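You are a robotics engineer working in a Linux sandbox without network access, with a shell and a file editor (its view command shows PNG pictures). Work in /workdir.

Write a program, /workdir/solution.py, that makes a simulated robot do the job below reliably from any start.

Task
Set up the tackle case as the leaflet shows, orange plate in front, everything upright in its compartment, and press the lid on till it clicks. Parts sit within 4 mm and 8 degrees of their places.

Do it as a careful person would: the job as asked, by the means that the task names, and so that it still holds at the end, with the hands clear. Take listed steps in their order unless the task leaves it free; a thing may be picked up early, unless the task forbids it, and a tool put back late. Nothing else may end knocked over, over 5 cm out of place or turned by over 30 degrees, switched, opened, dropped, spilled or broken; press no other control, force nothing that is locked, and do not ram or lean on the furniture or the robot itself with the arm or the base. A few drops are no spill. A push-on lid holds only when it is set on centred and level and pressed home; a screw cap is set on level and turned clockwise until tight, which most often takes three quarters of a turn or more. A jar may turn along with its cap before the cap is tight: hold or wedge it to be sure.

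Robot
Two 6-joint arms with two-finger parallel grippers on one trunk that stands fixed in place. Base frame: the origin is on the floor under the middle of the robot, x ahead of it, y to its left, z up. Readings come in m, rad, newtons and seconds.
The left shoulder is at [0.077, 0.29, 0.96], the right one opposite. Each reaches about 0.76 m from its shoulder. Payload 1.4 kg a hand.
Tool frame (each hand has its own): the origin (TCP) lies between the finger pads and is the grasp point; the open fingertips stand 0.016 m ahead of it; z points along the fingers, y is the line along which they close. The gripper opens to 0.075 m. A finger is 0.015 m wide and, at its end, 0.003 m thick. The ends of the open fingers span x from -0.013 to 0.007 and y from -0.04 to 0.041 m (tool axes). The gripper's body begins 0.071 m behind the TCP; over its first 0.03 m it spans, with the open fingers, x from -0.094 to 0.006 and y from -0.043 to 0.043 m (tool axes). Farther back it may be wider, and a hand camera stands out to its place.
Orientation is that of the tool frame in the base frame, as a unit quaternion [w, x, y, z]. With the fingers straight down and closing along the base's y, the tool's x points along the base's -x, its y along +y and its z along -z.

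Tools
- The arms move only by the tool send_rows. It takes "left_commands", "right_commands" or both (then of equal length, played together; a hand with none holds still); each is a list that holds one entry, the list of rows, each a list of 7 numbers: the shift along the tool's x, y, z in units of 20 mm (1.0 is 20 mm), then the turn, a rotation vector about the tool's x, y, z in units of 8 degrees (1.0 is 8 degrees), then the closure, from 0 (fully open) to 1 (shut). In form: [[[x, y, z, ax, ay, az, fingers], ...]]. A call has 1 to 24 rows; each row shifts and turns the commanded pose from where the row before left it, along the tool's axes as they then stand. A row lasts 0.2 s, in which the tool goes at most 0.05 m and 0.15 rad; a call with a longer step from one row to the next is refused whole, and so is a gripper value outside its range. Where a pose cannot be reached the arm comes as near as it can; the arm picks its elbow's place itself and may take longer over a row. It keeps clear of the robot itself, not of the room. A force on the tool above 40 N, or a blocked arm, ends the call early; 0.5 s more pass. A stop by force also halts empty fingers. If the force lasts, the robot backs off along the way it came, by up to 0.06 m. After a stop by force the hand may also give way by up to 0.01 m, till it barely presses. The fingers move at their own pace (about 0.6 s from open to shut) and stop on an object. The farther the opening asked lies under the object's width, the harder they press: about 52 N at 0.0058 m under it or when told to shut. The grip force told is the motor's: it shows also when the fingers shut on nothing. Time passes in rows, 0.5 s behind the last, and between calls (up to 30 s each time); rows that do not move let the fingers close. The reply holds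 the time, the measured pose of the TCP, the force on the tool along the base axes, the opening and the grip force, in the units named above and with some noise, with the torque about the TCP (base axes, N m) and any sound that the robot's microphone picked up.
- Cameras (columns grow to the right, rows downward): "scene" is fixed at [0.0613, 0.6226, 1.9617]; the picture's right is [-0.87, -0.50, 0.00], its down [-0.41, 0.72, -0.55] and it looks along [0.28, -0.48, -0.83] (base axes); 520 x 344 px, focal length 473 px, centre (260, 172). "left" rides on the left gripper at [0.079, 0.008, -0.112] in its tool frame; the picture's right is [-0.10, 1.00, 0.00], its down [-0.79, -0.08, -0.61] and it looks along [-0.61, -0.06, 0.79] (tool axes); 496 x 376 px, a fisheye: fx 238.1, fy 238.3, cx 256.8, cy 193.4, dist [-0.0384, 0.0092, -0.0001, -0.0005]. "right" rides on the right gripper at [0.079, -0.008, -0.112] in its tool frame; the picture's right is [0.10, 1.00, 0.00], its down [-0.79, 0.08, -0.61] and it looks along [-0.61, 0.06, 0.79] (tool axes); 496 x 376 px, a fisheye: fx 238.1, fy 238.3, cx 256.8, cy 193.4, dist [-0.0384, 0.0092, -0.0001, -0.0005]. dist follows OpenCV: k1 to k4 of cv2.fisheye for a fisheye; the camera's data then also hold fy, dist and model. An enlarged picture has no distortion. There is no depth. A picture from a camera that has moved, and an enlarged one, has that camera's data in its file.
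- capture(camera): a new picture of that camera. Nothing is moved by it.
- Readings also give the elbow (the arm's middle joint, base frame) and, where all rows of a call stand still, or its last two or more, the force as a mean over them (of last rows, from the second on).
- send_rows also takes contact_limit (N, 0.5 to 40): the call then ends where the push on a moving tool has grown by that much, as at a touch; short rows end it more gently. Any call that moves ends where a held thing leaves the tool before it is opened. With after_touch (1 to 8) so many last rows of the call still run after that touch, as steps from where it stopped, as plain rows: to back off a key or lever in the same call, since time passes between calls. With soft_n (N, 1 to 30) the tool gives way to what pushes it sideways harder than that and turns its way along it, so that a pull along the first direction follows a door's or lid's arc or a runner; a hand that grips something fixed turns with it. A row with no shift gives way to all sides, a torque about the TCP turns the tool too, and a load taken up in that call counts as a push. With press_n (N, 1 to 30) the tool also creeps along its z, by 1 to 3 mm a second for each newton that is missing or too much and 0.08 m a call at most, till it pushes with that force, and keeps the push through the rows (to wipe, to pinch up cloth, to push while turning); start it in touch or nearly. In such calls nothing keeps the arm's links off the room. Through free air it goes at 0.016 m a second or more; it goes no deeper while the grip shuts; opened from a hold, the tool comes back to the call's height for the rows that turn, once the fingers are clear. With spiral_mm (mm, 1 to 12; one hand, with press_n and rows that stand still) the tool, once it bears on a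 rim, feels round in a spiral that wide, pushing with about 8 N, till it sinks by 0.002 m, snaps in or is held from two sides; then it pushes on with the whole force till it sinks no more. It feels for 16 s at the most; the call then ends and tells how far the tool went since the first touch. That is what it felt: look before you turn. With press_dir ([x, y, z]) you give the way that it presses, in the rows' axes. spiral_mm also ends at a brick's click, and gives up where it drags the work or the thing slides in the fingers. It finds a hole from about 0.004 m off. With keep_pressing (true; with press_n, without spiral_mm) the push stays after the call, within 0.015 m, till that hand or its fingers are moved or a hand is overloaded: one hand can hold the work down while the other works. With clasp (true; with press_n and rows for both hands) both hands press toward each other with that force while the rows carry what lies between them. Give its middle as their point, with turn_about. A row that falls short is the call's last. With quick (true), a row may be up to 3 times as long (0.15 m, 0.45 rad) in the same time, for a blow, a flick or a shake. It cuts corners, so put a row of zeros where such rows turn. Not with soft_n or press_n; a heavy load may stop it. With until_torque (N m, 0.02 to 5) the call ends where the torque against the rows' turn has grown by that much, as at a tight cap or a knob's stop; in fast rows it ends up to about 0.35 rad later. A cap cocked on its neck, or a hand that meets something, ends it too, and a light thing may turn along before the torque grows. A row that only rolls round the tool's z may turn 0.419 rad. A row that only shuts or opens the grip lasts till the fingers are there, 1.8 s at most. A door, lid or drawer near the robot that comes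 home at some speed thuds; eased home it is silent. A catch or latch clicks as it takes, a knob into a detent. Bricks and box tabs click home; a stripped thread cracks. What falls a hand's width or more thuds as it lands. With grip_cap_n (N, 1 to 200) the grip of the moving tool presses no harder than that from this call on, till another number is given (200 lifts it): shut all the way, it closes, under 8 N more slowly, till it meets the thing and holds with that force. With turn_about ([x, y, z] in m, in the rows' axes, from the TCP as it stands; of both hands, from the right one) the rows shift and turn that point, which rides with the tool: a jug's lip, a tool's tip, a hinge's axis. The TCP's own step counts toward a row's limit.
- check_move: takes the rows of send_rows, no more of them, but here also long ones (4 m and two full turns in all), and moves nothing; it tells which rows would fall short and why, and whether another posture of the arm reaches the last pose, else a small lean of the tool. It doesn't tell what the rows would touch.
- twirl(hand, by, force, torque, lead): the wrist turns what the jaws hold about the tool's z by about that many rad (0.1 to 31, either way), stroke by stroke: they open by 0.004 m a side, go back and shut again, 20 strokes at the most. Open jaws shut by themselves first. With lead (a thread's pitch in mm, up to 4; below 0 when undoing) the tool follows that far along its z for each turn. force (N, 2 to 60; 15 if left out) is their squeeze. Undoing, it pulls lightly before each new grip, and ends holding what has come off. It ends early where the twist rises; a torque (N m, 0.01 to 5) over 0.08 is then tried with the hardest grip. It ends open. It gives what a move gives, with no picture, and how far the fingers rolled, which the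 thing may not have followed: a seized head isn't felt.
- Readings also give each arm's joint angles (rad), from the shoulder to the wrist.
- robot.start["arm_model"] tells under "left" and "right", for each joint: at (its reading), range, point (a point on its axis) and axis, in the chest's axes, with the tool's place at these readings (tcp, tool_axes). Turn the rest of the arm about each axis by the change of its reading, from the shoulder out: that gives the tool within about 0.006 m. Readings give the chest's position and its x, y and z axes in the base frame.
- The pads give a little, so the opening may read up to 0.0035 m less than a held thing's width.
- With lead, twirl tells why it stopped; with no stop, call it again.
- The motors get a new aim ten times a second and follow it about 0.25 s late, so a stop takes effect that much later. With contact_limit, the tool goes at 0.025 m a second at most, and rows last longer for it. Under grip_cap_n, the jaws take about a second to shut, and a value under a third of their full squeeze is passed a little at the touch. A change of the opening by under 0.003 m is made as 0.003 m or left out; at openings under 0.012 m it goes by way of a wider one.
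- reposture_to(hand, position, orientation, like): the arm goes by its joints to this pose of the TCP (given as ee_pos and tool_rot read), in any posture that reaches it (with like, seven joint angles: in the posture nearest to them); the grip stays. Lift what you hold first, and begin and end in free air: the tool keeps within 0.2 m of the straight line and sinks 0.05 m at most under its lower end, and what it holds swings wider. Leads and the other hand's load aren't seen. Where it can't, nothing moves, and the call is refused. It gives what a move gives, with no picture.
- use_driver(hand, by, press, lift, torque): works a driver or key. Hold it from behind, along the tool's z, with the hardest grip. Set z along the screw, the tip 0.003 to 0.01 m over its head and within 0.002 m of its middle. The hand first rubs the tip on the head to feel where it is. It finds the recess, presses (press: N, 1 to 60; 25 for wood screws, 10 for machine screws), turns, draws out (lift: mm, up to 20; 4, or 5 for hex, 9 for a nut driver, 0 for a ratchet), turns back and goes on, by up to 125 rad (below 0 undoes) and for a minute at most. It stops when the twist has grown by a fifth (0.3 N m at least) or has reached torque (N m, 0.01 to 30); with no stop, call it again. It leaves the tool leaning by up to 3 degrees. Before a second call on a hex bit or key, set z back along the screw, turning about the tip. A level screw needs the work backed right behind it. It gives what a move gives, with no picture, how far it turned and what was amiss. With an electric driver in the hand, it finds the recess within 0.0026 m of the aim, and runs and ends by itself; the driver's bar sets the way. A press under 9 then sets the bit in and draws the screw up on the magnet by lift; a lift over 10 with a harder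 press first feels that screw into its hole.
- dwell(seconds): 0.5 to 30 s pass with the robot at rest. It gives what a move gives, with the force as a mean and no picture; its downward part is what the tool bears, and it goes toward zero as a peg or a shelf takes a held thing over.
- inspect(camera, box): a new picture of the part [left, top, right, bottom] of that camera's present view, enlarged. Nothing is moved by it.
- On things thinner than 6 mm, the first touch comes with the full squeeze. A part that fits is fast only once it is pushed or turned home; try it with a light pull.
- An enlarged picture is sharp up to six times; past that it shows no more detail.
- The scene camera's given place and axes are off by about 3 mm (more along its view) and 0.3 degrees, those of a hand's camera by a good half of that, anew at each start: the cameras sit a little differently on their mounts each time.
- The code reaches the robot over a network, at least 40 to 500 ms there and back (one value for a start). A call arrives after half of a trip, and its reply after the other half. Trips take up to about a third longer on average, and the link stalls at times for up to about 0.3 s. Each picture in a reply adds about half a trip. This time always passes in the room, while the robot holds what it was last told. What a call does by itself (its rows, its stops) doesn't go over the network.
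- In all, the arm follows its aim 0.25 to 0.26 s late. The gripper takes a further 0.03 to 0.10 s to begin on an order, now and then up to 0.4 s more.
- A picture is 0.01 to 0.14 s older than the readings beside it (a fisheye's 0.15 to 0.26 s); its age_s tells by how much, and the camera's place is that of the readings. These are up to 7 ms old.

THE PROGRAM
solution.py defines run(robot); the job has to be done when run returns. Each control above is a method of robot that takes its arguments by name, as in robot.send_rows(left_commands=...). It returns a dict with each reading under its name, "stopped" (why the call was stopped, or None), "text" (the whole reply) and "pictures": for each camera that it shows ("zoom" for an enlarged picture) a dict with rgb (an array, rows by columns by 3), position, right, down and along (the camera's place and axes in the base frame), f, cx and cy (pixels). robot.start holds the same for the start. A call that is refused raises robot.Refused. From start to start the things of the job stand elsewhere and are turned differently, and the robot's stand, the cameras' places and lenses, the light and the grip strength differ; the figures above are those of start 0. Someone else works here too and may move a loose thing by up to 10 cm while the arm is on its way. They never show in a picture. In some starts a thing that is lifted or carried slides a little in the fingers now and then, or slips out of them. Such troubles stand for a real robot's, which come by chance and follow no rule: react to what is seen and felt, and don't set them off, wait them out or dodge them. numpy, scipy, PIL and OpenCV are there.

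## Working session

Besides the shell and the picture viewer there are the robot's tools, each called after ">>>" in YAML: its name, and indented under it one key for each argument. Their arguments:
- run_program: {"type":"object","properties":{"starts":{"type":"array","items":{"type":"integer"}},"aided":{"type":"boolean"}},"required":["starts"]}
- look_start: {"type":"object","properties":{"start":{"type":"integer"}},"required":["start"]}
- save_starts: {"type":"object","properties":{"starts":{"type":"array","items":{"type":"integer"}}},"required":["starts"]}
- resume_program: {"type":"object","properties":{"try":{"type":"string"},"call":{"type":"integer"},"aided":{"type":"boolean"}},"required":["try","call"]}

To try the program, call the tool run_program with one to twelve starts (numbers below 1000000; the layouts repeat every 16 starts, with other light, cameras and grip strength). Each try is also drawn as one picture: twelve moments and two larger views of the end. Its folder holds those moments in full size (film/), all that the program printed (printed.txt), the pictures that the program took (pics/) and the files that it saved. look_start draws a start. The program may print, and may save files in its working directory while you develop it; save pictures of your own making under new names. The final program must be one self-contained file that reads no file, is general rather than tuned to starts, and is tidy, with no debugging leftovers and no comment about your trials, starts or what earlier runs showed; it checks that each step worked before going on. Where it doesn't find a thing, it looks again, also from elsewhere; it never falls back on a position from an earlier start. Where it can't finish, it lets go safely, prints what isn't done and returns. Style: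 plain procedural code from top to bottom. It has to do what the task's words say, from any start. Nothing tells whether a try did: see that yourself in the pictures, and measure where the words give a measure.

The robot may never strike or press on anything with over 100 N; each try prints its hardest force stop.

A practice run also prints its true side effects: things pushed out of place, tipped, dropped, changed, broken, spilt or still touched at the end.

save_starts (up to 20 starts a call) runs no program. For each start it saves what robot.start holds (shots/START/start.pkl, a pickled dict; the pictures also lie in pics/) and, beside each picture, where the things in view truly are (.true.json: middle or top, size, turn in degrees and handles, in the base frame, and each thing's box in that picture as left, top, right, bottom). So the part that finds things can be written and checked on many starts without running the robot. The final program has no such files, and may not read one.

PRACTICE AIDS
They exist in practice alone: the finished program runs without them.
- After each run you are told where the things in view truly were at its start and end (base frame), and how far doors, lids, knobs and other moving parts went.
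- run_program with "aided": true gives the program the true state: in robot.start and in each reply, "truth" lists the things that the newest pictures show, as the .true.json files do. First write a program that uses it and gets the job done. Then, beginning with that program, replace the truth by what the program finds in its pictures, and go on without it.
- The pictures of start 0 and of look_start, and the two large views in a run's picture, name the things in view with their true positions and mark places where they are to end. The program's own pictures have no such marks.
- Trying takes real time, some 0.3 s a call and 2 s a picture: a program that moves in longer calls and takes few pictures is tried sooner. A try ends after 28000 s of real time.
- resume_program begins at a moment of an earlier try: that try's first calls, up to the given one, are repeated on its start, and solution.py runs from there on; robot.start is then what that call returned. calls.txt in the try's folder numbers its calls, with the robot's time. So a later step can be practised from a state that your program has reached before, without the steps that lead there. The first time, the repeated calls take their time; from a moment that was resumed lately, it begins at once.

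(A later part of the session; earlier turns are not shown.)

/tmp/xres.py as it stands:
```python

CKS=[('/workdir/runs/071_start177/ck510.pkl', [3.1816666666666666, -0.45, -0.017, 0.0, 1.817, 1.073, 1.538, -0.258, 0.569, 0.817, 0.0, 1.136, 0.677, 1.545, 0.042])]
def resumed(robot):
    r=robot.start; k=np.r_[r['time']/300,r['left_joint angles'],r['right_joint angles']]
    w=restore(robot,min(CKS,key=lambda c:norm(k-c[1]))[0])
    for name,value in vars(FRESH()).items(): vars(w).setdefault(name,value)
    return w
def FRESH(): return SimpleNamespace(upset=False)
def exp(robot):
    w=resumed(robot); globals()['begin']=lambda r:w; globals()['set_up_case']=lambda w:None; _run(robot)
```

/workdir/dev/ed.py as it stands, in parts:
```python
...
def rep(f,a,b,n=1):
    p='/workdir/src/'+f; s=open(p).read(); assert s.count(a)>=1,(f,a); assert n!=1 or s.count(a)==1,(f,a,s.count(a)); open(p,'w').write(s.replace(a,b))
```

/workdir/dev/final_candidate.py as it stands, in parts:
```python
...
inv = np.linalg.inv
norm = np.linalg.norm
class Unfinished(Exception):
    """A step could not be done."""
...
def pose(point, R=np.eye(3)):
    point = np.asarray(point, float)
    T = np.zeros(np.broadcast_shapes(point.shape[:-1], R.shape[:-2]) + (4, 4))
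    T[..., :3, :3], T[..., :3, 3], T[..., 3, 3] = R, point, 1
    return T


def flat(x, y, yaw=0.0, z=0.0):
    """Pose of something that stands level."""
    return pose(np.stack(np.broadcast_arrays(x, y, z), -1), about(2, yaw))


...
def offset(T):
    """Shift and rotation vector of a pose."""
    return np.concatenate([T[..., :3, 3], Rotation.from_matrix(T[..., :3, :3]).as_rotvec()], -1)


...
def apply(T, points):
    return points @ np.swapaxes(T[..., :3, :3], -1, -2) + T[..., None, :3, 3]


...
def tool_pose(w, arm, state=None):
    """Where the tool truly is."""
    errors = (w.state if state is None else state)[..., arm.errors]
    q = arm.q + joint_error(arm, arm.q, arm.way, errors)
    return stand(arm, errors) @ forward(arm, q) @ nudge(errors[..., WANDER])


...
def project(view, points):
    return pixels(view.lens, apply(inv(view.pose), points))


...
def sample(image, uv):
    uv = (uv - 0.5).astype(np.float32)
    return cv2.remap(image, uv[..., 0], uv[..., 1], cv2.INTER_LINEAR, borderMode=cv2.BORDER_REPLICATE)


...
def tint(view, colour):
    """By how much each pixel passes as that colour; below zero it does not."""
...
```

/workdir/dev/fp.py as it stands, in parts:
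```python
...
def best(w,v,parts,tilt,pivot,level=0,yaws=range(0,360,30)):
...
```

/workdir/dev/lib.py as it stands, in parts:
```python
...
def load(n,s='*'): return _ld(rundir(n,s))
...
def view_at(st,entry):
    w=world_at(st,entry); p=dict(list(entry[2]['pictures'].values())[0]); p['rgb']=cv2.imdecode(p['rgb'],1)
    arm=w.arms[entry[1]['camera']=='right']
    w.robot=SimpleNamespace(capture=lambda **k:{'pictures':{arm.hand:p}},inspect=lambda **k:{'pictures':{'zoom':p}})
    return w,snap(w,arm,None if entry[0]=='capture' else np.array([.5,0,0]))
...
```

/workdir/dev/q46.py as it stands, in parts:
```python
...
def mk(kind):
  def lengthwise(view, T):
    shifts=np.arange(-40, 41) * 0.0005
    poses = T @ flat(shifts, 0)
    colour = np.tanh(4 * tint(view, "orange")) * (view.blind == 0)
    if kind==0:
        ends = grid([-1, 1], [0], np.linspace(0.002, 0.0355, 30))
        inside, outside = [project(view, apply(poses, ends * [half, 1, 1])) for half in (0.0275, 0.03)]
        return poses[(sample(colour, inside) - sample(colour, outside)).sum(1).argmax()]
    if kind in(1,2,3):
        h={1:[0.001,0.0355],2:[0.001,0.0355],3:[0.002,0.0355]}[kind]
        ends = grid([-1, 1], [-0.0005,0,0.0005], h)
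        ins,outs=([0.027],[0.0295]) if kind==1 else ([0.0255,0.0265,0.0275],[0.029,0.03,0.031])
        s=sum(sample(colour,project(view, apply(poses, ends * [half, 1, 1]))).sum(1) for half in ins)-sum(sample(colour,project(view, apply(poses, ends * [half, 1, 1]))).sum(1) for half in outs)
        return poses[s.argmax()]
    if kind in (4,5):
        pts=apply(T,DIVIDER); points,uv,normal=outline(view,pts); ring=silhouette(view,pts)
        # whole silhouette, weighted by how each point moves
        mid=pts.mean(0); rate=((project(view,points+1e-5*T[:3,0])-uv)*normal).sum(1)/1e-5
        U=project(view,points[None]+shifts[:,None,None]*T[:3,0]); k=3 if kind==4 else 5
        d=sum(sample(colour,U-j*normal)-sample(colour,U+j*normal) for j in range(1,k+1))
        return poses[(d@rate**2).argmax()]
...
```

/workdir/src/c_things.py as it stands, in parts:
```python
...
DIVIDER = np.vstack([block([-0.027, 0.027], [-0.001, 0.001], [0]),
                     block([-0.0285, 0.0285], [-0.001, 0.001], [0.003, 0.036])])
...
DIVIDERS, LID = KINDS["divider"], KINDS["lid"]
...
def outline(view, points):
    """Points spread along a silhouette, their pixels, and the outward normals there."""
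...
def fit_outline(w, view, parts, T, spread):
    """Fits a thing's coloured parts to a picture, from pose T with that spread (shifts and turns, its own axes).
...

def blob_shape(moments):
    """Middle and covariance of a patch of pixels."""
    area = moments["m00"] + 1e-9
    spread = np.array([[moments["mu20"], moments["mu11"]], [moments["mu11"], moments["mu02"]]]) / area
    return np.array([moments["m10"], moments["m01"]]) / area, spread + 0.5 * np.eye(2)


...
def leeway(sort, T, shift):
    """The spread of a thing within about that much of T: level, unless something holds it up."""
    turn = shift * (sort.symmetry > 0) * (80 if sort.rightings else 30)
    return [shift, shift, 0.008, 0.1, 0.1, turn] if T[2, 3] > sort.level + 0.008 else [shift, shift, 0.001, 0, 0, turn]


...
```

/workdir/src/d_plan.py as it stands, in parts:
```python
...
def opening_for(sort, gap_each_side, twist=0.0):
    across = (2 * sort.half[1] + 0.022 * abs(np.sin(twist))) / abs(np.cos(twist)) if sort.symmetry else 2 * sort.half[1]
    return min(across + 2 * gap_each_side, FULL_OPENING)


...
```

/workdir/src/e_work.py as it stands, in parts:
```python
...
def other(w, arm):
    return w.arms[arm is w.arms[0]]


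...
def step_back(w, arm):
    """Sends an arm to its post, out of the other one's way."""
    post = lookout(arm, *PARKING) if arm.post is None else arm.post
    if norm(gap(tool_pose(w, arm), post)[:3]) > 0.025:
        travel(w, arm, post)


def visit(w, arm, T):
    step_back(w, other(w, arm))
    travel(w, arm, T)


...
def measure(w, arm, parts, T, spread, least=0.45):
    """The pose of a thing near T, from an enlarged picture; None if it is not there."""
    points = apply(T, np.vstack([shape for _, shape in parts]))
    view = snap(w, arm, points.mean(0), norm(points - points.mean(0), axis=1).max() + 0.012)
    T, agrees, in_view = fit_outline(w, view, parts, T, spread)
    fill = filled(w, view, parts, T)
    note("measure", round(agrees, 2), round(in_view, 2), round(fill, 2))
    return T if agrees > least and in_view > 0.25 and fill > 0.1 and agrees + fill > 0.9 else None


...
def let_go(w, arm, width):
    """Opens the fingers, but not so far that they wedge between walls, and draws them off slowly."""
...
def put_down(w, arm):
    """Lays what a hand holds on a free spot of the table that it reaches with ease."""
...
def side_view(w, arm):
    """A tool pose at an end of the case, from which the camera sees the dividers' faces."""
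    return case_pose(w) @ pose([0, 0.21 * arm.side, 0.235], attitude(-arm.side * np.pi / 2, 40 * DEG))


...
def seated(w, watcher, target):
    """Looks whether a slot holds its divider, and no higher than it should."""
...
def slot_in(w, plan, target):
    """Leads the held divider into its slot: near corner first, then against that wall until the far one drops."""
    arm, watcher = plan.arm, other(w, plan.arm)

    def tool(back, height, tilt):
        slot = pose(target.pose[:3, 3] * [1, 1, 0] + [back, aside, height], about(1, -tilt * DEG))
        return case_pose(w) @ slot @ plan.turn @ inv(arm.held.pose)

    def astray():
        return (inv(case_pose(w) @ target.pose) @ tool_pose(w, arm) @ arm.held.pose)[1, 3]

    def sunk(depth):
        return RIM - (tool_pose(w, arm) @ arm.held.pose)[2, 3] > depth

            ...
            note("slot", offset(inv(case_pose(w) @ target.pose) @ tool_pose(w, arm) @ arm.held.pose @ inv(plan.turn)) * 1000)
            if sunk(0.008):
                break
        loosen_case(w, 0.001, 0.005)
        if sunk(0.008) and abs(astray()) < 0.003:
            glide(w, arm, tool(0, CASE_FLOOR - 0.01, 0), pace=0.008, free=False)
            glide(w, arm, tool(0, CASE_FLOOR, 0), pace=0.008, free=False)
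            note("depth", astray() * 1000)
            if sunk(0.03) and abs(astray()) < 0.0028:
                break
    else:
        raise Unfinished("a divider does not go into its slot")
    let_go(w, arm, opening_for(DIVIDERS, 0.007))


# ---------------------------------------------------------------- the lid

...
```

```bash
cd /workdir/dev; cat > /tmp/e1.py <<'E'
from ed import *
rep('c_things.py','''def blob_shape(moments):''','''def lengthwise(view, T):
    """Slides a divider along its length to where its colour ends best. Seen edge-on, only its corners tell that."""
    points, uv, normal = outline(view, apply(T, DIVIDER))
    weights = ((project(view, points + 0.001 * T[:3, 0]) - uv) * normal).sum(1) ** 2
    shifts, colour = np.linspace(-0.02, 0.02, 81), np.tanh(4 * tint(view, "orange"))
    uv = project(view, points + shifts[:, None, None] * T[:3, 0])
    drop = sum(sample(colour, uv - k * normal) - sample(colour, uv + k * normal) for k in (1, 2, 3))
    scores = drop * (sample(view.blind, uv) == 0) @ weights / weights.sum() - 50 * np.abs(shifts)
    return T @ flat(shifts[scores.argmax()], 0)


def blob_shape(moments):''')
rep('e_work.py','''    T, agrees, in_view = fit_outline(w, view, parts, T, spread)
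    fill =''','''    if parts is DIVIDERS.parts:
        T, spread = lengthwise(view, fit_outline(w, view, parts, T, spread)[0]), [0.0003, *spread[1:]]
    T, agrees, in_view = fit_outline(w, view, parts, T, spread)
    fill =''')
rep('e_work.py','''            if sunk(0.03) and abs(astray()) < 0.0028:
                break
    else:
        raise Unfinished("a divider does not go into its slot")
    let_go(w, arm, opening_for(DIVIDERS, 0.007))
''','''            if sunk(0.03) and abs(astray()) < 0.0028:
                return let_go(w, arm, opening_for(DIVIDERS, 0.007))
    watcher.post = None
    step_back(w, watcher)
    put_down(w, arm)
    watcher.post = side_view(w, watcher)
    visit(w, watcher, watcher.post)
''')
rep('e_work.py','''    """Leads the held divider into its slot: near corner first, then against that wall until the far one drops."""''','''    """Leads the held divider into its slot: near corner first, then against that wall until the far one drops.
    One that will not go in is put down, to be gripped anew."""''')
E
python3 /tmp/e1.py; cat ed.py; cat > q47.py <<'E'
from lib import *
D=pickle.load(open('/tmp/div.pkl','rb')); R=[]
def meas(w,v,T,spread):
    T=lengthwise(v,fit_outline(w,v,DIVIDERS.parts,T,spread)[0])
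    T,a,_=fit_outline(w,v,DIVIDERS.parts,T,[0.0003,*spread[1:]]); return T,a
for name,calls,wt,E in D:
    st=pickle.load(open('/tmp/st_%s.pkl'%name,'rb'))
    w0,v0=view_at(st,E[0]); w1,v1=view_at(st,E[1]); w2,v2=view_at(st,E[2])
    tip=tool_pose(w1,v1.arm)[:2,3]
    th1=min((t for t in w1.things if t.sort is DIVIDERS),key=lambda t:norm(t.pose[:2,3]-tip))
    th0=min((t for t in w0.things if t.sort is DIVIDERS),key=lambda t:norm(t.pose[:2,3]-th1.pose[:2,3]))
    Tf,a,_=fit_outline(w1,v1,DIVIDERS.parts,th1.pose,leeway(DIVIDERS,th1.pose,.004))
    arm=other(w2,v2.arm); H=tool_pose(w2,arm)@arm.held.pose
    W,aw=meas(w2,v2,H,[0.005, 0, 0.004, 0, 0.12, 0]); dx=(inv(H)@W)[0,3]
    true=Tf@pose([dx,0,0])
    sgn=np.sign(true[:2,0]@(true[:2,3]-v1.pose[:2,3]))
    e=lambda T:(inv(true)@T)[0,3]*1000*sgn
    A,a0=meas(w0,v0,th0.pose,leeway(DIVIDERS,th0.pose,.004)); B,a1=meas(w1,v1,A,leeway(DIVIDERS,A,.004))
    R.append([dx*1000-wt[0],aw,e(th0.pose),e(Tf),a,e(A),a0,e(B),a1,(inv(Tf)@B)[1,3]*1000,offset(inv(Tf)@B)[5]*1000,abs(e(A)-e(th0.pose))>7])
R=np.array(R); print(np.percentile(R,[0,2,10,50,90,98,100],axis=0),R[:,-1].mean())
E
python3 q47.py; sed -n 1,385p ../src/d_plan.py
```

```text
def sub(f,a,b,c=1):
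    f='/workdir/'+f; s=open(f).read(); assert a in s,(f,a); open(f,'w').write(s.replace(a,b,c))
def between(f,a,b,new):
    f='/workdir/'+f; s=open(f).read(); i=s.index(a); j=s.index(b,i+1) if b else len(s); open(f,'w').write(s[:i]+new+s[j:])
def rep(f,a,b,n=1):
    p='/workdir/src/'+f; s=open(p).read(); assert s.count(a)>=1,(f,a); assert n!=1 or s.count(a)==1,(f,a,s.count(a)); open(p,'w').write(s.replace(a,b))
# ---------------------------------------------------------------- room for the hand

TRAVEL_HEIGHT, RELEASE_GAP, WALL_OPENING = 0.062, 0.002, 0.02
RACK_CELL = (0.035, 0.019)
UNDERSIDE = np.array([[0.007, 0, -0.01], [0.007, 0, -0.04], [0.007, 0, -0.07], [0.05, 0, -0.108], [0.095, 0, -0.115]])


def prism(T, half, top, rounding=0.0):
    """An upright obstacle whose footprint is a box with rounded corners."""
    return [*T[:2, 3], heading(T), *half, rounding, top]


def prisms_of(sort, T):
    body = prism(T, sort.half, T[2, 3] + sort.height, sort.half[1] if not sort.symmetry else 0)
    return [body, prism(T, LID_HALF, T[2, 3] + LID_TOP)] if sort is LID else [body]


def case_prisms(case, places):
    """The walls and ribs of the case at that pose, and what is in those places."""
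    rows = ROW * np.arange(-1.5, 2)
    boxes = [(x, 0, WALL / 2, CASE_HALF[1]) for x in rows]
    boxes += [(0, side * (CASE_HALF[1] - WALL / 2), CASE_HALF[0], WALL / 2) for side in (-1, 1)]
    boxes += [(x, y, 0.0055, 0.004) for x, y in grid(rows, SLOT_PITCH * np.arange(-1, 2))]
    walls = [prism(case @ flat(x, y), half, RIM) for x, y, *half in boxes]
    return walls + [row for each in places for row in prisms_of(each.sort, case @ each.pose)]


def table_prisms(w, skip=None):
    """The rack and the loose things."""
    rack = [prism(T, RACK_CELL, RACK_TOP) for T in w.rack]
    return rack + [row for thing in w.things if thing is not skip for row in prisms_of(thing.sort, thing.pose)]


def obstacles(w, skip=None):
    return case_prisms(case_pose(w), [each for each in w.places if each.filled]) + table_prisms(w, skip)


def clearance(points, prisms):
    """Least distance of each set of points from the obstacles; below zero inside one."""
    least = np.full(points.shape[:-1], 0.06)
    low = points[..., 2] < RIM + 0.02
    near, found = points[low], least[low]
    for x, y, yaw, half_x, half_y, rounding, top in prisms:
        beyond = np.abs((near[:, :2] - [x, y]) @ about(2, yaw)[:2, :2]) - [half_x - rounding, half_y - rounding]
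        beside = norm(np.maximum(beyond, 0), axis=1) + np.minimum(np.maximum(*beyond.T), 0) - rounding
        found = np.minimum(found, np.maximum(beside, near[:, 2] - top))
    least[low] = found
    return least.min(-1)


def touching(w, sort, T):
    """The other small parts that a thing at pose T would touch, or nearly."""
    parts = [thing for thing in small_parts(w) if thing.pose is not T]
    points = apply(T, footprint(sort.extent))
    return [thing for thing in parts if clearance(points, prisms_of(thing.sort, thing.pose)) < 0.005]


def finger_points(width):
    """Points along the edges of the fingers and over their outer faces."""
    parts = hand_parts(width)
    edges = [np.linspace(part[:4], part[4:], 21) for part in parts[:2]]
    edges += [np.linspace(part[[0, 1, 2, 3]], part[[8, 9, 4, 5]], 13) for part in parts[2:4]]
    faces = [np.linspace(edge[::2, 1], edge[::2, 3], 10)[1:-1] for edge in edges]
    return np.vstack([each.reshape(-1, 3) for each in edges + faces])


def body_points():
    """Points over the front of the hand's body and round its camera."""
    camera = hand_parts(0)[5].reshape(-1, 2, 3)[[3, 1, 0, 2]]
    ring = np.vstack([np.linspace(a, b, int(norm(b[0] - a[0]) / 0.008) + 2) for a, b in zip(camera, camera[1:])])
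    return np.vstack([np.linspace(ring[:, 0], ring[:, 1], 6).reshape(-1, 3),
                      grid(np.linspace(-0.094, 0.007, 12), np.linspace(-0.045, 0.045, 11), [-0.068])])


def hovering(T, load=np.zeros((1, 3))):
    """Tool poses above T at which the hand and the points of its load pass over everything."""
    lowest = apply(T, np.vstack([*hand_parts(0.05), load]))[..., 2].min(-1)
    return pose(np.maximum(TRAVEL_HEIGHT - lowest, 0)[..., None] * [0, 0, 1]) @ T


def strain(w, arm, T):
    """How hard tool poses are for an arm: 0 at ease, infinite out of reach."""
    q = joints_for(w, arm, T)
    room = np.minimum(q - JOINT_LOW, JOINT_HIGH - q)
    cost = (np.maximum(1 - room / [0.2, 0.2, 0.42, 0.15, 0.25, 0.2], 0) ** 2) @ [3, 3, 6, 3, 3, 3]
    off_trunk = norm(apply(T, UNDERSIDE[-1:])[..., 0, :2], axis=-1) > 0.205
    return np.where((room.min(-1) > 0.02) & off_trunk, cost + 0.3 * q[..., 4] ** 2, np.inf)


def crowding(T, width, prisms):
    """How tight it is for the hand at tool poses T with that opening: 0 with room, infinite where it hits."""
    fingers, body = apply(T, finger_points(width)), apply(T, body_points())
    lowest = np.minimum(fingers[..., 2].min(-1), body[..., 2].min(-1))
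    room = np.min([clearance(fingers, prisms), clearance(body, prisms) - 0.005, 4 * lowest - 0.004], 0)
    return np.where(room > 0.0005, 4 * np.maximum(1 - room / 0.007, 0) ** 2, np.inf)


def awkwardness(w, arm, T, width, prisms):
    """The cost of coming straight down to tool poses T."""
    cost = np.maximum(strain(w, arm, T), strain(w, arm, hovering(T)))
    cost[cost < np.inf] += crowding(T[cost < np.inf], width, prisms)
    return cost


# ---------------------------------------------------------------- grasps

PAD = pose([0, 0, -0.008])


def grips(sort):
    """Poses of the tool in a thing's frame, and what each costs."""
    leans = np.r_[-42:61:4] if sort.rightings else np.r_[-20:41:10, 15, 25, 35, 45:61:3]
    shifts = {"divider": [0], "lid": [0, -0.015, -0.028]}.get(sort.name, [0] if sort.rightings else [0, -0.006, -0.011])
    rises = [0, 0.004] if sort.height > 0.02 else [0]
    yaw, lean, shift, rise = grid([0, 180] if sort.symmetry or sort.rightings else [0], leans, shifts, rises).T
    keep = (lean > 44) | ((shift == 0) & (rise == 0))
    yaw, lean, shift, rise = yaw[keep], lean[keep], shift[keep], rise[keep]
    forth = 0.004 * sort.name.endswith("lure")
    poses = (flat(forth, 0, yaw * DEG) @ flat(shift, 0, 0, sort.grip_height + rise)
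             @ pose([0, 0, 0], attitude(0, lean * DEG)) @ PAD)
    return poses, ((lean - 15) / 25) ** 2 - 300 * shift + 200 * rise


def slants(sort):
    """Turns of the tool about a thing that stands, which shutting the fingers undoes, and what each costs."""
    if not sort.symmetry:
        return flat(0, 0, np.arange(0, 360, 15) * DEG), np.zeros(24)
    twists, tips = {"divider": ([0], [0]), "lid": ([0, -8, 8], np.r_[-32:33:8])}.get(
        sort.name, ([0, -12, 12], [0]) if sort.rightings else (np.r_[-45:46:15], [0, -10, 10]))
    twist, tip = grid(twists, tips).T
    pivot = pose([0, 0, sort.grip_height - 0.008])
    lift = pose(np.abs(tip)[:, None] * [0, 0, 0.00015])
    return (lift @ flat(0, 0, twist * DEG) @ pivot @ pose([0, 0, 0], about(0, tip * DEG)) @ inv(pivot),
            (twist / 15) ** 2 + np.abs(tip) / 6)


def opening_for(sort, gap_each_side, twist=0.0):
    across = (2 * sort.half[1] + 0.022 * abs(np.sin(twist))) / abs(np.cos(twist)) if sort.symmetry else 2 * sort.half[1]
    return min(across + 2 * gap_each_side, FULL_OPENING)


def taking_costs(w, arm, thing, prisms):
    """Tool poses, openings and costs for taking a thing, by slant and grip. Beside a part in the case
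    only the fingertips need room: the tapered fingers then ease it away from the wall."""
    sort, (turns, turn_cost), (holds, hold_cost) = thing.sort, slants(thing.sort), grips(thing.sort)
    poses = thing.pose @ turns[:, None] @ holds
    spare, short = 0.008, 0
    if in_case(w, thing.pose) and sort is not LID:
        spare, short = (0.002 if sort.half[1] > 0.015 else 0.003), 0.009
    widths = np.array([opening_for(sort, spare, heading(turn)) for turn in turns])
    costs = np.zeros(poses.shape[:2])
    for width in set(widths):
        some = raised(poses[widths == width], short)
        between = apply(some, grid([-0.005, 0.006], np.linspace(-width, width, 25) / 2, [0.016]))
        alone = clearance(between, prisms) > 0
        costs[widths == width] = np.where(alone, awkwardness(w, arm, some, width, prisms), np.inf)
    return poses, widths, costs + turn_cost[:, None] + hold_cost


def lays(sort):
    """Turns with which a thing may be set down, and what each costs. A lure may be tipped: it rocks upright."""
    yaws = [0] if sort.rightings else np.arange(0, 2 * np.pi, sort.symmetry or 15 * DEG)
    yaw, tip = grid(yaws, [0, -7, 7] if sort.name.endswith("lure") else [0]).T
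    return flat(0, 0, yaw, 0.00012 * np.abs(tip)) @ pose([0, 0, 0], about(0, tip * DEG)), np.abs(tip)[:, None] / 3


def laying_poses(sort, T):
    """Tool poses for laying a thing at T, by turn and grip."""
    return T @ lays(sort)[0][:, None] @ grips(sort)[0]


def packing_costs(sort):
    """What each grip costs for laying a part in the case, where leaning fingers lack room and spoil the view."""
    lean = np.arccos(-grips(sort)[0][:, 2, 2]) / DEG
    if sort is DIVIDERS:
        return 0 * lean
    return np.where(lean > 36, np.inf, np.maximum(0.6 * (lean - 25) if sort is LID else 0.1 * (lean - 20), 0))


def laying_costs(w, arm, sort, goal, prisms, some):
    """The costs of laying a thing at a goal, by turn and grip; only some grips are weighed. A stretched arm
    aims badly, so a small part is rather passed on to the other one."""
    poses = laying_poses(sort, goal)
    costs = lays(sort)[1] + np.where(some, packing_costs(sort) if in_case(w, goal) else 0 * grips(sort)[1], np.inf)
    some = costs[0] < np.inf
    if some.any():
        costs[:, some] += awkwardness(w, arm, poses[:, some], opening_for(sort, RELEASE_GAP), prisms)
        stretch = np.maximum(0.62 - joints_for(w, arm, hovering(poses[:, some]))[..., 2], 0)
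        costs[:, some] += 100 * stretch * (sort not in (DIVIDERS, LID))
    return costs


def free_arms(w):
    return [arm for arm in w.arms if not arm.held]


def fetching_costs(w, arm, sort):
    """What each grip costs for getting hold of a sort of thing. Small parts can be set down on the way and
    taken anew, the lid only by the same hand, dividers not at all."""
    things, anew = [thing for thing in w.things if thing.sort is sort], grips(sort)[1] + 2
    if not things:
        return anew
    direct = max((taking_costs(w, arm, thing, [])[2].min(0) for thing in things), key=np.min)
    same_side = things[0].pose[1, 3] * arm.side > 0
    if sort is DIVIDERS or (sort is LID and not same_side):
        return direct
    return np.minimum(direct, anew + 5 * (not same_side))


def transfers(w, thing, goals):
    """For each goal that a thing can be brought to in one grip, the easiest way to do so."""
    prisms, holds = obstacles(w, thing), grips(thing.sort)[0]
    takings = [(arm, *taking_costs(w, arm, thing, prisms)) for arm in free_arms(w)]
    for goal in goals:
        poses, plans = laying_poses(thing.sort, goal), []
        for arm, takes, widths, taking in takings:
            taking = taking + w.restless * w.random.random(taking.shape)
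            laying = laying_costs(w, arm, thing.sort, goal, prisms, taking.min(0) < np.inf)
            grip = np.argmin(taking.min(0) + laying.min(0))
            slant, turn = taking[:, grip].argmin(), laying[:, grip].argmin()
            plans.append(SimpleNamespace(
                thing=thing, sort=thing.sort, goal=goal, arm=arm, cost=taking[slant, grip] + laying[turn, grip],
                approach=inv(thing.pose) @ takes[slant, grip], width=widths[slant], hold=holds[grip],
                turn=inv(goal) @ poses[turn, grip] @ inv(holds[grip])))
        if min(plan.cost for plan in plans) < np.inf:
            yield min(plans, key=lambda plan: plan.cost)


def free_spots(w, thing, zone):
    """Poses on the table at which a thing would stand clear of the others and of a zone, and what each costs."""
    yaws = np.arange(0, 2 * np.pi if thing.sort.rightings else thing.sort.symmetry or 0.01, 45 * DEG)
    spots = flat(*grid(np.arange(0.3, 0.68, 0.03), w.middle + np.arange(-0.6, 0.61, 0.03), yaws).T)
    points = apply(spots, footprint(thing.sort.extent))
    room = clearance(points, table_prisms(w, thing) + swept([case_pose(w)]) + zone)
    costs = 3 * norm(spots[:, :2, 3] - thing.pose[:2, 3], axis=1) + 6 * np.abs(spots[:, 0, 3] - 0.4) - 20 * room
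    free = (room > (0.012 if thing.sort is LID else 0.025)) & (points[..., 0].min(1) > w.edge + 0.025)
    free &= points[..., 0].max(1) < w.back - 0.05 * (thing.sort is not LID)
    return spots[free], costs[free]


def reaching_costs(w, sort, spots, turn):
    """What it costs to lay a thing on spots of the table, turned so: by arm, spot and grip."""
    poses = laying_poses(sort, (spots @ turn)[:, None, None])
    reach = np.array([strain(w, arm, raised(poses, 0.06)) for arm in w.arms])
    some = reach.min(0) < np.inf
    reach[:, some] += np.where(clearance(apply(poses[some], UNDERSIDE), swept([case_pose(w)])) > 0.003, 0, np.inf)
    reach += crowding(laying_poses(sort, turn), opening_for(sort, RELEASE_GAP), []) + lays(sort)[1]
    return reach.min(2) + grips(sort)[1]


def detour(w, thing, zone, onward, turn=np.eye(4)):
    """The best way to lay a thing, turned so, on a free spot outside a zone, from which it could go on to the
    onward pose; or None."""
    sort, prisms, (spots, costs) = thing.sort, obstacles(w, thing), free_spots(w, thing, zone)
    if not len(spots):
        return None
    reach, spots = reaching_costs(w, sort, spots, turn), spots @ turn
    taking = np.array([taking_costs(w, arm, thing, prisms)[2].min(0) for arm in w.arms])
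    if onward is not None:
        laying = np.array([laying_costs(w, arm, sort, onward, prisms, True).min(0) for arm in w.arms])
        remaining = (reach + laying[:, None]).min((0, 2))
        relaying = 6 + (reach + remaining[:, None]).min(1)
        remaining = np.minimum(remaining, (reach + relaying[:, None]).min((0, 2)))
        costs += np.minimum(remaining, 40 + 50 * norm(spots[:, :2, 3] - onward[:2, 3], axis=1))
    for T in [thing.pose] + [T for each, T in w.tried if each is sort and onward is not None]:
        costs += 10 * ~apart(spots, T, 0.04, 0.3)
    ranks = costs + (reach + taking[:, None]).min((0, 2))
    order = [k for k in np.argsort(ranks)[:40] if ranks[k] < np.inf]
    plans = list(islice(transfers(w, thing, spots[order]), 8))
    return min(plans, key=lambda plan: plan.cost + costs[np.all(spots == plan.goal, (1, 2))][0], default=None)


def best_pull(w, arm, lid):
    """Tool poses before and after the longest free pull on the lid's handle, towards the arm; or None.
    The shut fingers reach over the handle and hook its far edge."""
    out = lid.pose[:2, 3] - arm.base[:2]
    radial, prisms = flat(*lid.pose[:2, 3], np.arctan2(out[1], out[0])), obstacles(w, lid)
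    along, overhang, lean = grid([-0.028, 0, 0.028], [0.018, 0.012, 0.008], np.arange(30, 63, 2) * DEG).T
    across = 1 / np.abs((inv(lid.pose) @ radial)[:2, 0] / LID.half).max()
    tips = apply(lid.pose, np.outer(along, [1, 0, 0])) + np.outer(across + overhang, radial[:3, 0])
    tips[:, 2] = LID.height - 0.002 - np.minimum(overhang / np.tan(lean), 0.012)
    hooks = pose(tips, attitude(heading(radial), lean)) @ pose([-0.007, 0, -0.016])
    for length in np.arange(0.06, 0.01, -0.01):
        pull = pose(-length * radial[:3, 0])
        costs = awkwardness(w, arm, hooks, 0, prisms) + crowding(pull @ hooks, 0, prisms)
        costs += 8 * lean + 20 * np.abs(along) - 250 * overhang
        if costs.min() < np.inf and clearance(apply(pull @ lid.pose, footprint(LID_HALF)), prisms) > 0.008:
            return np.array([hooks[costs.argmin()], pull @ hooks[costs.argmin()]])
    return None


# ---------------------------------------------------------------- where the case should stand

def stand_costs(w, stands):
    """For poses of the case, what it costs to fill its places and to reach past it for the things.
    The hardest steps count most."""
    total = np.zeros(len(stands))
    for index, each in enumerate(w.places):
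        if each.filled:
            continue
        poses = laying_poses(each.sort, each.pose)
        inside = crowding(poses, opening_for(each.sort, RELEASE_GAP), case_prisms(np.eye(4), w.places[:index]))
        inside += packing_costs(each.sort) + lays(each.sort)[1]
        alive, options = total < np.inf, []
        for arm in w.arms:
            cost = inside - inside.min() + fetching_costs(w, arm, each.sort)
            some = cost < min(cost.min() + 7, 12)
            options.append(strain(w, arm, stands[alive, None] @ raised(hovering(poses[some]), 0.01)) + cost[some])
        total[alive] += np.hstack(options).min(1, initial=np.inf) ** 3
    for thing in w.things:
        poses, _, cost = min((taking_costs(w, arm, thing, []) for arm in w.arms), key=lambda each: each[2].min())
        extra = np.full(len(stands), 25.0)
        for k in np.argsort(cost, None)[:12 * (cost.min() < np.inf)]:
            points = apply(poses.reshape(-1, 4, 4)[k], body_points())
            hits = (np.abs(apply(inv(stands), points[points[:, 2] < RIM + 0.008]))[..., :2] < CASE_HALF + 0.02).all(2)
            extra = np.minimum(extra, np.where(hits.any(1), np.inf, cost.flat[k] - cost.min()))
        total += extra ** 3
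    return total ** (1 / 3)


def case_route(w, goal):
    """Poses of the case on its way past rack and lid: straight if it can, else sideways first; or None.
    A wide turn is made on arrival, a slight one as it goes."""
    start, share = case_pose(w), np.linspace(0, 1, 11)
    turn = wrap(heading(goal) - heading(start))
    fixed = [prism(T, RACK_CELL, 1) for T in w.rack] + [prism(thing.pose, LID_HALF, 1) for thing in loose(w, LID)]
    for haste in (1, 2, 5):
        points = start[:2, 3] + np.c_[share, np.minimum(haste * share, 1)] * (goal - start)[:2, 3]
        route = flat(*points.T, heading(start) + share * turn * (abs(turn) < 45 * DEG))
        if abs(turn) >= 45 * DEG:
            route = np.concatenate([route, route[-1] @ flat(0, 0, np.linspace(0, turn, 19)[1:])])
        outline = apply(route, footprint(CASE_HALF))
        room = clearance(outline, fixed)
        if room.min() >= min(room[0], 0.008) and outline[..., 0].max() < max(w.back, outline[0, :, 0].max() + 0.002):
            return route
    return None


def swept(route):
    return [prism(T, CASE_HALF + 0.003, RIM) for T in route]


def blocking(w, route):
    """The small parts that the case would come close to on a route."""
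    parts = [thing for thing in small_parts(w) if not in_case(w, thing.pose)]
    spots = [apply(thing.pose, footprint(thing.sort.half)) for thing in parts]
    return [thing for thing, points in zip(parts, spots)
            if clearance(points, swept(route)) < min(0.012, clearance(points, swept(route[:1])) - 0.002)]


def best_stand(w):
    """Where the case should stand, plate in front, for all its places to be within easy reach; or None."""
    case, nearest = case_pose(w), w.edge + CASE_HALF[0] + 0.005
    xs = np.arange(max(nearest - 0.015, 0.43), 0.54, 0.015)
    stands = flat(*grid(xs, np.arange(-0.16, 0.17, 0.015), np.array([-8, 0, 8]) * DEG).T)
    stands = np.concatenate([case[None], stands]) if abs(wrap(heading(case))) < 12 * DEG else stands
    costs = stand_costs(w, stands) + 35 * wrap(heading(stands)) ** 2 + 100 * np.maximum(nearest - stands[:, 0, 3], 0)
    costs += 3 * norm(stands[:, :2, 3] - case[:2, 3], axis=1) + 1.5 * np.any(stands != case, axis=(1, 2))
    best, least = None, np.inf
    for k in np.argsort(costs):
        if costs[k] >= least:
            break
        route = case_route(w, stands[k])
        if route is not None:
            cost = costs[k] + 0.4 * len(blocking(w, route)) * np.any(stands[k] != case)
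            best, least = (stands[k], cost) if cost < least else (best, least)
    return best


def best_stroke(w, route):
    """The arm and the grip on a wall that slide the case farthest along a route, and the poses that it covers."""
    long_walls = grid(ROW * np.arange(-1.5, 2), SLOT_PITCH * np.arange(-1.5, 2), [-90, 90], np.r_[-10:46:9])
    end_walls = grid(ROW * np.arange(-1, 2), np.array([-1, 1]) * (CASE_HALF[1] - WALL / 2), [0, 180], np.r_[-10:46:9])
    x, y, yaw, lean = np.vstack([long_walls, end_walls]).T
    holds = flat(x, y, yaw * DEG, RIM - 0.008) @ pose([0, 0, 0], attitude(0, lean * DEG)) @ PAD
    best = SimpleNamespace(cost=np.inf)
    for arm in free_arms(w):
        strains = np.array([strain(w, arm, raised(T @ holds, 0.02)) for T in route])
        strains[0] = awkwardness(w, arm, route[0] @ holds, WALL_OPENING, obstacles(w))
        strains = np.maximum.accumulate(strains) + 20 * np.hypot(x, y) + ((lean - 10) / 25) ** 2
        costs = strains[1:] + np.linspace(15, 0, len(route))[1:, None]
        steps, grip = np.unravel_index(costs.argmin(), costs.shape)
        if costs.min() < best.cost:
            best = SimpleNamespace(cost=costs.min(), arm=arm, hold=holds[grip], route=route[:steps + 2])
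    return bestTraceback (most recent call last):
  File "/tmp/e1.py", line 1, in <module>
    from ed import *
ModuleNotFoundError: No module named 'ed'
Traceback (most recent call last):
  File "/workdir/dev/q47.py", line 14, in <module>
    W,aw=meas(w2,v2,H,[0.005, 0, 0.004, 0, 0.12, 0]); dx=(inv(H)@W)[0,3]
         ~~~~^^^^^^^^^^^^^^^^^^^^^^^^^^^^^^^^^^^^^^^
  File "/workdir/dev/q47.py", line 4, in meas
    T=lengthwise(v,fit_outline(w,v,DIVIDERS.parts,T,spread)[0])
      ^^^^^^^^^^
NameError: name 'lengthwise' is not defined
```

```bash
cd /workdir/dev; python3 - <<'E'
s=open('/tmp/e1.py').read()
s=s.replace('''                return let_go(w, arm, opening_for(DIVIDERS, 0.007))
''','''                let_go(w, arm, opening_for(DIVIDERS, 0.007))
                return seated(w, watcher, target)
''').replace('''    put_down(w, arm)
    watcher.post = side_view(w, watcher)
    visit(w, watcher, watcher.post)
''','''    put_down(w, arm)
    return False
''').replace('One that will not go in is put down, to be gripped anew.','One that will not go in is put down, to be gripped anew. Tells whether it is seated.')
s+='''
rep('e_work.py',"""        slot_in(w, plan, target)
        target.filled = seated(w, other(w, plan.arm), target)
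""","""        target.filled = slot_in(w, plan, target)
""")
'''
exec(s)
E
python3 q47.py; cat res.py; cat mk.sh; grep -n "STOP" ../runs/073_start19[69]/notes.txt
```

```text
[[ -0.066   0.776 -16.405 -13.217   0.6    -3.624   0.72   -3.781   0.667  -0.355  -6.68    0.   ]
 [ -0.05    0.911 -13.006 -10.527   0.682  -2.617   0.773  -3.198   0.71   -0.202  -5.397   0.   ]
 [ -0.033   0.948 -10.071  -6.233   0.747  -1.881   0.827  -2.168   0.788  -0.06   -2.569   0.   ]
 [  0.007   1.     -6.869  -3.872   0.877  -1.048   0.904  -1.308   0.893   0.039  -0.593   0.   ]
 [  0.046   1.     -3.253  -0.849   0.932  -0.31    0.96   -0.451   0.945   0.125   0.612   1.   ]
 [  0.058   1.     -1.308   0.048   0.947   0.299   0.973   0.125   0.96    0.24    1.812   1.   ]
 [ 14.817   1.     -0.515   0.146   0.96    0.581   0.987   0.575   0.973   0.291   4.592   1.   ]] 0.32515337423312884
# res.py run:start:call ... [+xfile] -> solution.py that resumes from whichever of these checkpoints matches
import sys,os; from lib import *
out=[]; X=[a[1:] for a in sys.argv[1:] if a[0]=='+']
for a in sys.argv[1:]:
    if a[0]=='+': continue
    n,s,c=a.split(':'); d=rundir(n,s); f=f'{d}/ck{c}.key'
    if not os.path.exists(f):
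        log=pickle.load(open(d+'/log.pkl','rb'))[1]; r=[e[2] for e in log[:int(c)] if 'left_joint angles' in e[2]][-1]
        open(f,'w').write(repr([r['time']/300]+list(r['left_joint angles'])+list(r['right_joint angles'])))
    out.append((f'{d}/ck{c}.pkl',eval(open(f).read())))
open('/tmp/xres.py','w').write(f'''
CKS={out!r}
def resumed(robot):
    r=robot.start; k=np.r_[r['time']/300,r['left_joint angles'],r['right_joint angles']]
    w=restore(robot,min(CKS,key=lambda c:norm(k-c[1]))[0])
    for name,value in vars(FRESH()).items(): vars(w).setdefault(name,value)
    return w
def FRESH(): return SimpleNamespace(upset=False)
def exp(robot):
    w=resumed(robot); globals()['begin']=lambda r:w; globals()['set_up_case']=lambda w:None; _run(robot)
''')
os.system('/workdir/dev/mk.sh /tmp/xres.py '+' '.join(X))
#!/bin/sh
cd /workdir; cat src/[a-z]_*.py dev/hooks.py "$@" > solution.py; python3 -c "import ast;ast.parse(open('solution.py').read())"
../runs/073_start196/notes.txt:294:795 STOP stopped in row 11 (right hand): it sank and bears again, or is held from two sides; the commanded pose is now the measured one
../runs/073_start199/notes.txt:271:770 STOP stopped in row 1 (left hand): the held thing left the tool; the commanded pose is now the measured one
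```

```bash
cd /workdir/dev; cat x_one.py; cat > x_sab.py <<'E'

_watch=watch_divider; _n=[0]
def watch_divider(w,arm):
    r=_watch(w,arm); _n[0]+=1
    if _n[0]<=8: arm.held.pose=arm.held.pose@pose([0.009,0,0])
    return r
E
python3 res.py 73:194:261 +dev/x_sab.py
```

```text
_pack=pack
def pack(w,t):
    _pack(w,t); raise Unfinished('test over')
```

>>> resume_program:
  try: "runs/073_start194"
  call: 261

```text
start 194: the program ran to its end; ended at 2077 s after 906 calls; force stops 0; side effects: none; picture: runs/074_start194/film.png
truly, at the start (base frame, m): tackle case middle [0.616, 0.066, 0.761], turned 79.0 degrees; divider middle [0.381, -0.216, 0.766], turned -91.0 degrees; divider middle [0.381, -0.252, 0.766], turned -91.0 degrees; divider middle [0.381, -0.288, 0.766], turned -91.0 degrees; divider middle [0.381, -0.324, 0.766], turned -91.0 degrees; divider middle [0.38, -0.36, 0.766], turned -91.0 degrees; divider middle [0.38, -0.396, 0.766], turned -91.0 degrees; gold jigging lure middle [0.385, 0.222, 0.748], turned 55.0 degrees; teal jigging lure middle [0.596, 0.436, 0.748], turned 96.0 degrees; green bait pot middle [0.508, 0.334, 0.752], turned 43.0 degrees; blue line spool middle [0.595, 0.349, 0.749], turned -36.0 degrees; blue line spool middle [0.443, -0.081, 0.749], turned -113.0 degrees; black bait pot middle [0.42, 0.314, 0.752], turned 3.0 degrees; red bobber middle [0.397, 0.059, 0.757], turned -71.0 degrees; yellow bobber middle [0.454, 0.215, 0.757], turned 148.0 degrees; pink depth weight middle [0.773, 0.246, 0.755], turned -65.0 degrees
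truly, at the end (base frame, m): tackle case middle [0.433, 0.068, 0.761], turned -88.0 degrees; divider middle [0.495, 0.07, 0.762], turned -88.0 degrees; divider middle [0.436, -0.001, 0.762], turned -88.0 degrees; divider middle [0.375, -0.002, 0.762], turned -89.0 degrees; divider middle [0.374, 0.066, 0.762], turned -88.0 degrees; divider middle [0.371, 0.134, 0.762], turned -88.0 degrees; divider middle [0.432, 0.136, 0.762], turned -88.0 degrees; gold jigging lure middle [0.492, 0.136, 0.752], turned -89.0 degrees; teal jigging lure middle [0.497, -0.002, 0.752], turned -88.0 degrees; green bait pot middle [0.43, 0.171, 0.756], turned 45.0 degrees; blue line spool middle [0.434, 0.1, 0.753], turned -64.0 degrees; blue line spool middle [0.436, 0.037, 0.753], turned -141.0 degrees; black bait pot middle [0.436, -0.036, 0.756], turned -10.0 degrees; red bobber middle [0.37, 0.169, 0.761], turned -24.0 degrees; yellow bobber middle [0.373, 0.101, 0.761], turned 179.0 degrees; pink depth weight middle [0.373, 0.032, 0.759], turned -108.0 degrees
```

```bash
cd /workdir; grep -v "measure\|sunk\|width\| up \|laid\|grip" runs/074_start194/notes.txt | cut -c1-150 | head -70; cat runs/074_start194/printed.txt | head
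```

```text
0 CK 261
0 pack divider ('right', array([ 0.376, -0.215]), np.float64(0.6), 30)
23 watched [ 1.7 -0.  -1.2 -0.   1.  -0. ]
26 slot [  1.8   1.5  37.1  -0.1 -53.3  -0.2]
27 slot [  2.1   2.   37.8   0.8 -53.3   0.1]
28 slot [  2.4   3.5  35.8  12.3 -23.9   3.4]
37 watched [-8.9 -0.   0.1 -0.   1.5 -0. ]
42 slot [  1.7   1.7  37.8   0.7 -53.5  -0.3]
43 slot [  1.4   2.9  37.9   8.8 -54.9   1.9]
44 slot [  2.4   4.2  36.1   6.3 -19.8   4.1]
53 watched [-9.  -0.   0.1 -0.  -2.  -0. ]
56 slot [ -0.7  -1.2  37.   -8.  -51.1  -0.7]
57 slot [ -0.5  -0.6  37.1  -6.6 -50.8  -0.2]
58 slot [  2.8   2.8  35.9   8.9 -21.4   2. ]
67 watched [-9.1 -0.   0.  -0.   3.3 -0. ]
70 slot [  2.    2.7  37.9   8.3 -57.6  -0.7]
71 slot [  1.7   3.1  37.8   9.6 -56.    0.9]
72 slot [  2.3   3.6  36.    6.4 -24.5   2. ]
81 watched [-8.9 -0.  -0.2 -0.  -1.5 -0. ]
84 slot [ -0.8   1.3  37.6   5.5 -56.9   2. ]
85 slot [ -0.9   1.3  37.3   6.5 -56.9   2.3]
86 slot [  2.1   3.6  35.6  14.8 -22.3   4. ]
95 watched [-9.  -0.  -0.  -0.   1.7 -0. ]
98 slot [  0.2  -1.   37.4  -2.4 -51.2   2. ]
99 slot [ -0.4  -0.5  37.2  -1.2 -47.4   3.4]
100 slot [  2.3   1.8  35.5   4.2 -22.4   4.5]
109 watched [-9.  -0.   0.3 -0.   0.9 -0. ]
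112 slot [  0.7  -1.1  37.4  -2.  -49.5   1.3]
113 slot [  1.   -0.4  38.    2.5 -52.4   2. ]
114 slot [  2.8   1.6  36.3   7.8 -27.8   5.9]
123 watched [-9.1 -0.  -0.3 -0.  -0.5 -0. ]
126 slot [  0.8   2.8  37.   -4.2 -53.4   2. ]
127 slot [  1.    3.6  37.8   0.2 -54.8   2.9]
128 slot [  2.3   5.2  35.6   8.  -22.2   4.9]
148 seated 0 0
150 pack divider ('left', array([ 0.39 , -0.141]), np.float64(0.5), 30)
161 again [  3.9   3.1   2.8 -16.2  11.1   5.5]
175 watched [-0.   0.   1.   0.  -7.3  0. ]
178 slot [  0.6  -0.6  34.2   2.4 -50.    3.9]
179 slot [ -0.6  -0.9  33.5  -0.2 -47.3   3.4]
180 slot [-0.7 -0.3 23.4  5.  -4.1  3.3]
182 depth -0.5241
188 seated 1 0
188 CK 449
188 pack divider ('right', array([ 0.377, -0.393]), np.float64(1.6), 30)
213 watched [-0.1 -0.  -0.2 -0.   3.4  0. ]
216 slot [  1.8   1.4  39.2   8.2 -53.7   1.8]
217 slot [ -0.3   1.2  34.7   7.9 -44.3   4.6]
218 slot [-0.3 -0.1 23.  -0.8 -4.2  5.3]
220 depth 0.1465
229 watched [ 0.1 -0.   0.2 -0.  -1.   0. ]
234 slot [  0.4  -0.2  33.4   0.5 -57.3  -2.7]
235 slot [  0.2  -0.3  31.4   1.3 -57.5  -2.6]
236 slot [ -0.4   0.5  22.4   3.9 -11.9  -1. ]
238 depth -0.2363
244 seated 1 0
244 CK 505
244 pack divider ('right', array([ 0.375, -0.248]), np.float64(0.1), 20)
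265 watched [ 2.9 -0.  -2.1 -0.  -6.5  0. ]
268 slot [ -0.3  -0.8  33.7  -8.8 -44.4  -1.9]
269 slot [  0.1   0.7  33.   -2.2 -46.3  -1.2]
270 slot [-0.3  0.6 22.1 -3.8 -5.5 -4.3]
272 depth -0.04025
278 seated 1 0
278 CK 539
278 pack divider ('right', array([ 0.37 , -0.361]), np.float64(0.2), 20)
286 seated 0 0
288 pack divider ('right', array([ 0.378, -0.359]), np.float64(0.2), 20)
309 watched [-1.2  0.  -1.8  0.   0.3  0. ]
314 slot [  1.3   0.8  38.    3.5 -53.2   3.2]
```

View /workdir/runs/074_start194/film.png

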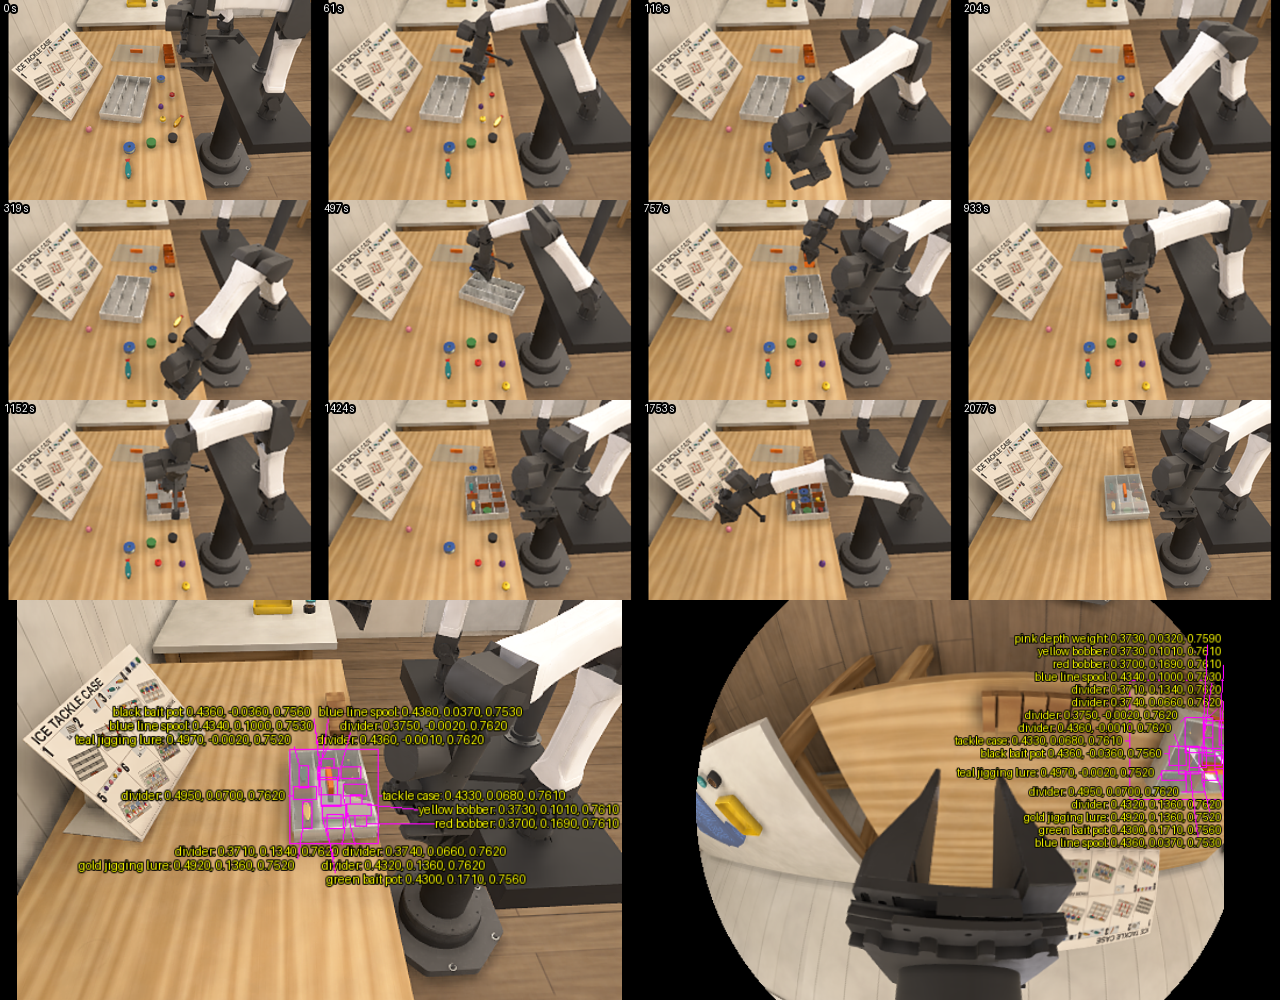

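```bash
cd /workdir; dev/mk.sh; cat dev/sum.sh; cat dev/final.py
```

```text
#!/bin/sh
for d in /workdir/runs/$1_*; do echo "$(basename $d): snap $(grep -c 'heard: snap' $d/notes.txt) lidtries $(grep -c 'pack lid' $d/notes.txt) slips $(grep -c SLIP $d/notes.txt) aside $(grep -c ' aside ' $d/notes.txt) pull $(grep -c ' pull ' $d/notes.txt) packs $(grep -c ' pack ' $d/notes.txt) stops $(grep -c STOP $d/notes.txt) moved $(grep -c MOVED $d/notes.txt) heard: $(grep -o 'heard: .*' $d/notes.txt | sort | uniq -c | tr '\n' ' ')"; done
# builds the tidy solution.py
import glob,re,ast,sys
text='\n\n\n'.join(open(f).read().strip('\n') for f in sorted(glob.glob('/workdir/src/[a-z]_*.py')))+'\n'
text=''.join(l for l in text.splitlines(True) if not re.match(r'\s*(note|checkpoint)\(',l))
text=re.sub(r'\n{4,}','\n\n\n',text); text=re.sub(r'(# -{20,} [^\n]*)\n\n\n',r'\1\n\n',text)
tree=ast.parse(text)
open(sys.argv[1] if len(sys.argv)>1 else '/workdir/solution.py','w').write(text)
for i,l in enumerate(text.split('\n'),1):
    if len(l)>120: print('long',i,len(l),l.strip()[:70])
names=[n.id for n in ast.walk(tree) if isinstance(n,ast.Name) and isinstance(n.ctx,ast.Load)]
for n in tree.body:
    if isinstance(n,(ast.FunctionDef,ast.ClassDef)) and n.name not in names and n.name!='run': print('unused',n.name)
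    if isinstance(n,ast.Assign):
        for t in ast.walk(n):
            if isinstance(t,ast.Name) and isinstance(t.ctx,ast.Store) and t.id not in names: print('unused',t.id)
    if isinstance(n,ast.FunctionDef):
        used={x.id for x in ast.walk(n) if isinstance(x,ast.Name) and isinstance(x.ctx,ast.Load)}
        for x in ast.walk(n):
            if isinstance(x,ast.Name) and isinstance(x.ctx,ast.Store) and x.id not in used and x.id!='_': print('unused local',n.name,x.id)
        for a in n.args.args:
            if a.arg not in used: print('unused arg',n.name,a.arg)
```

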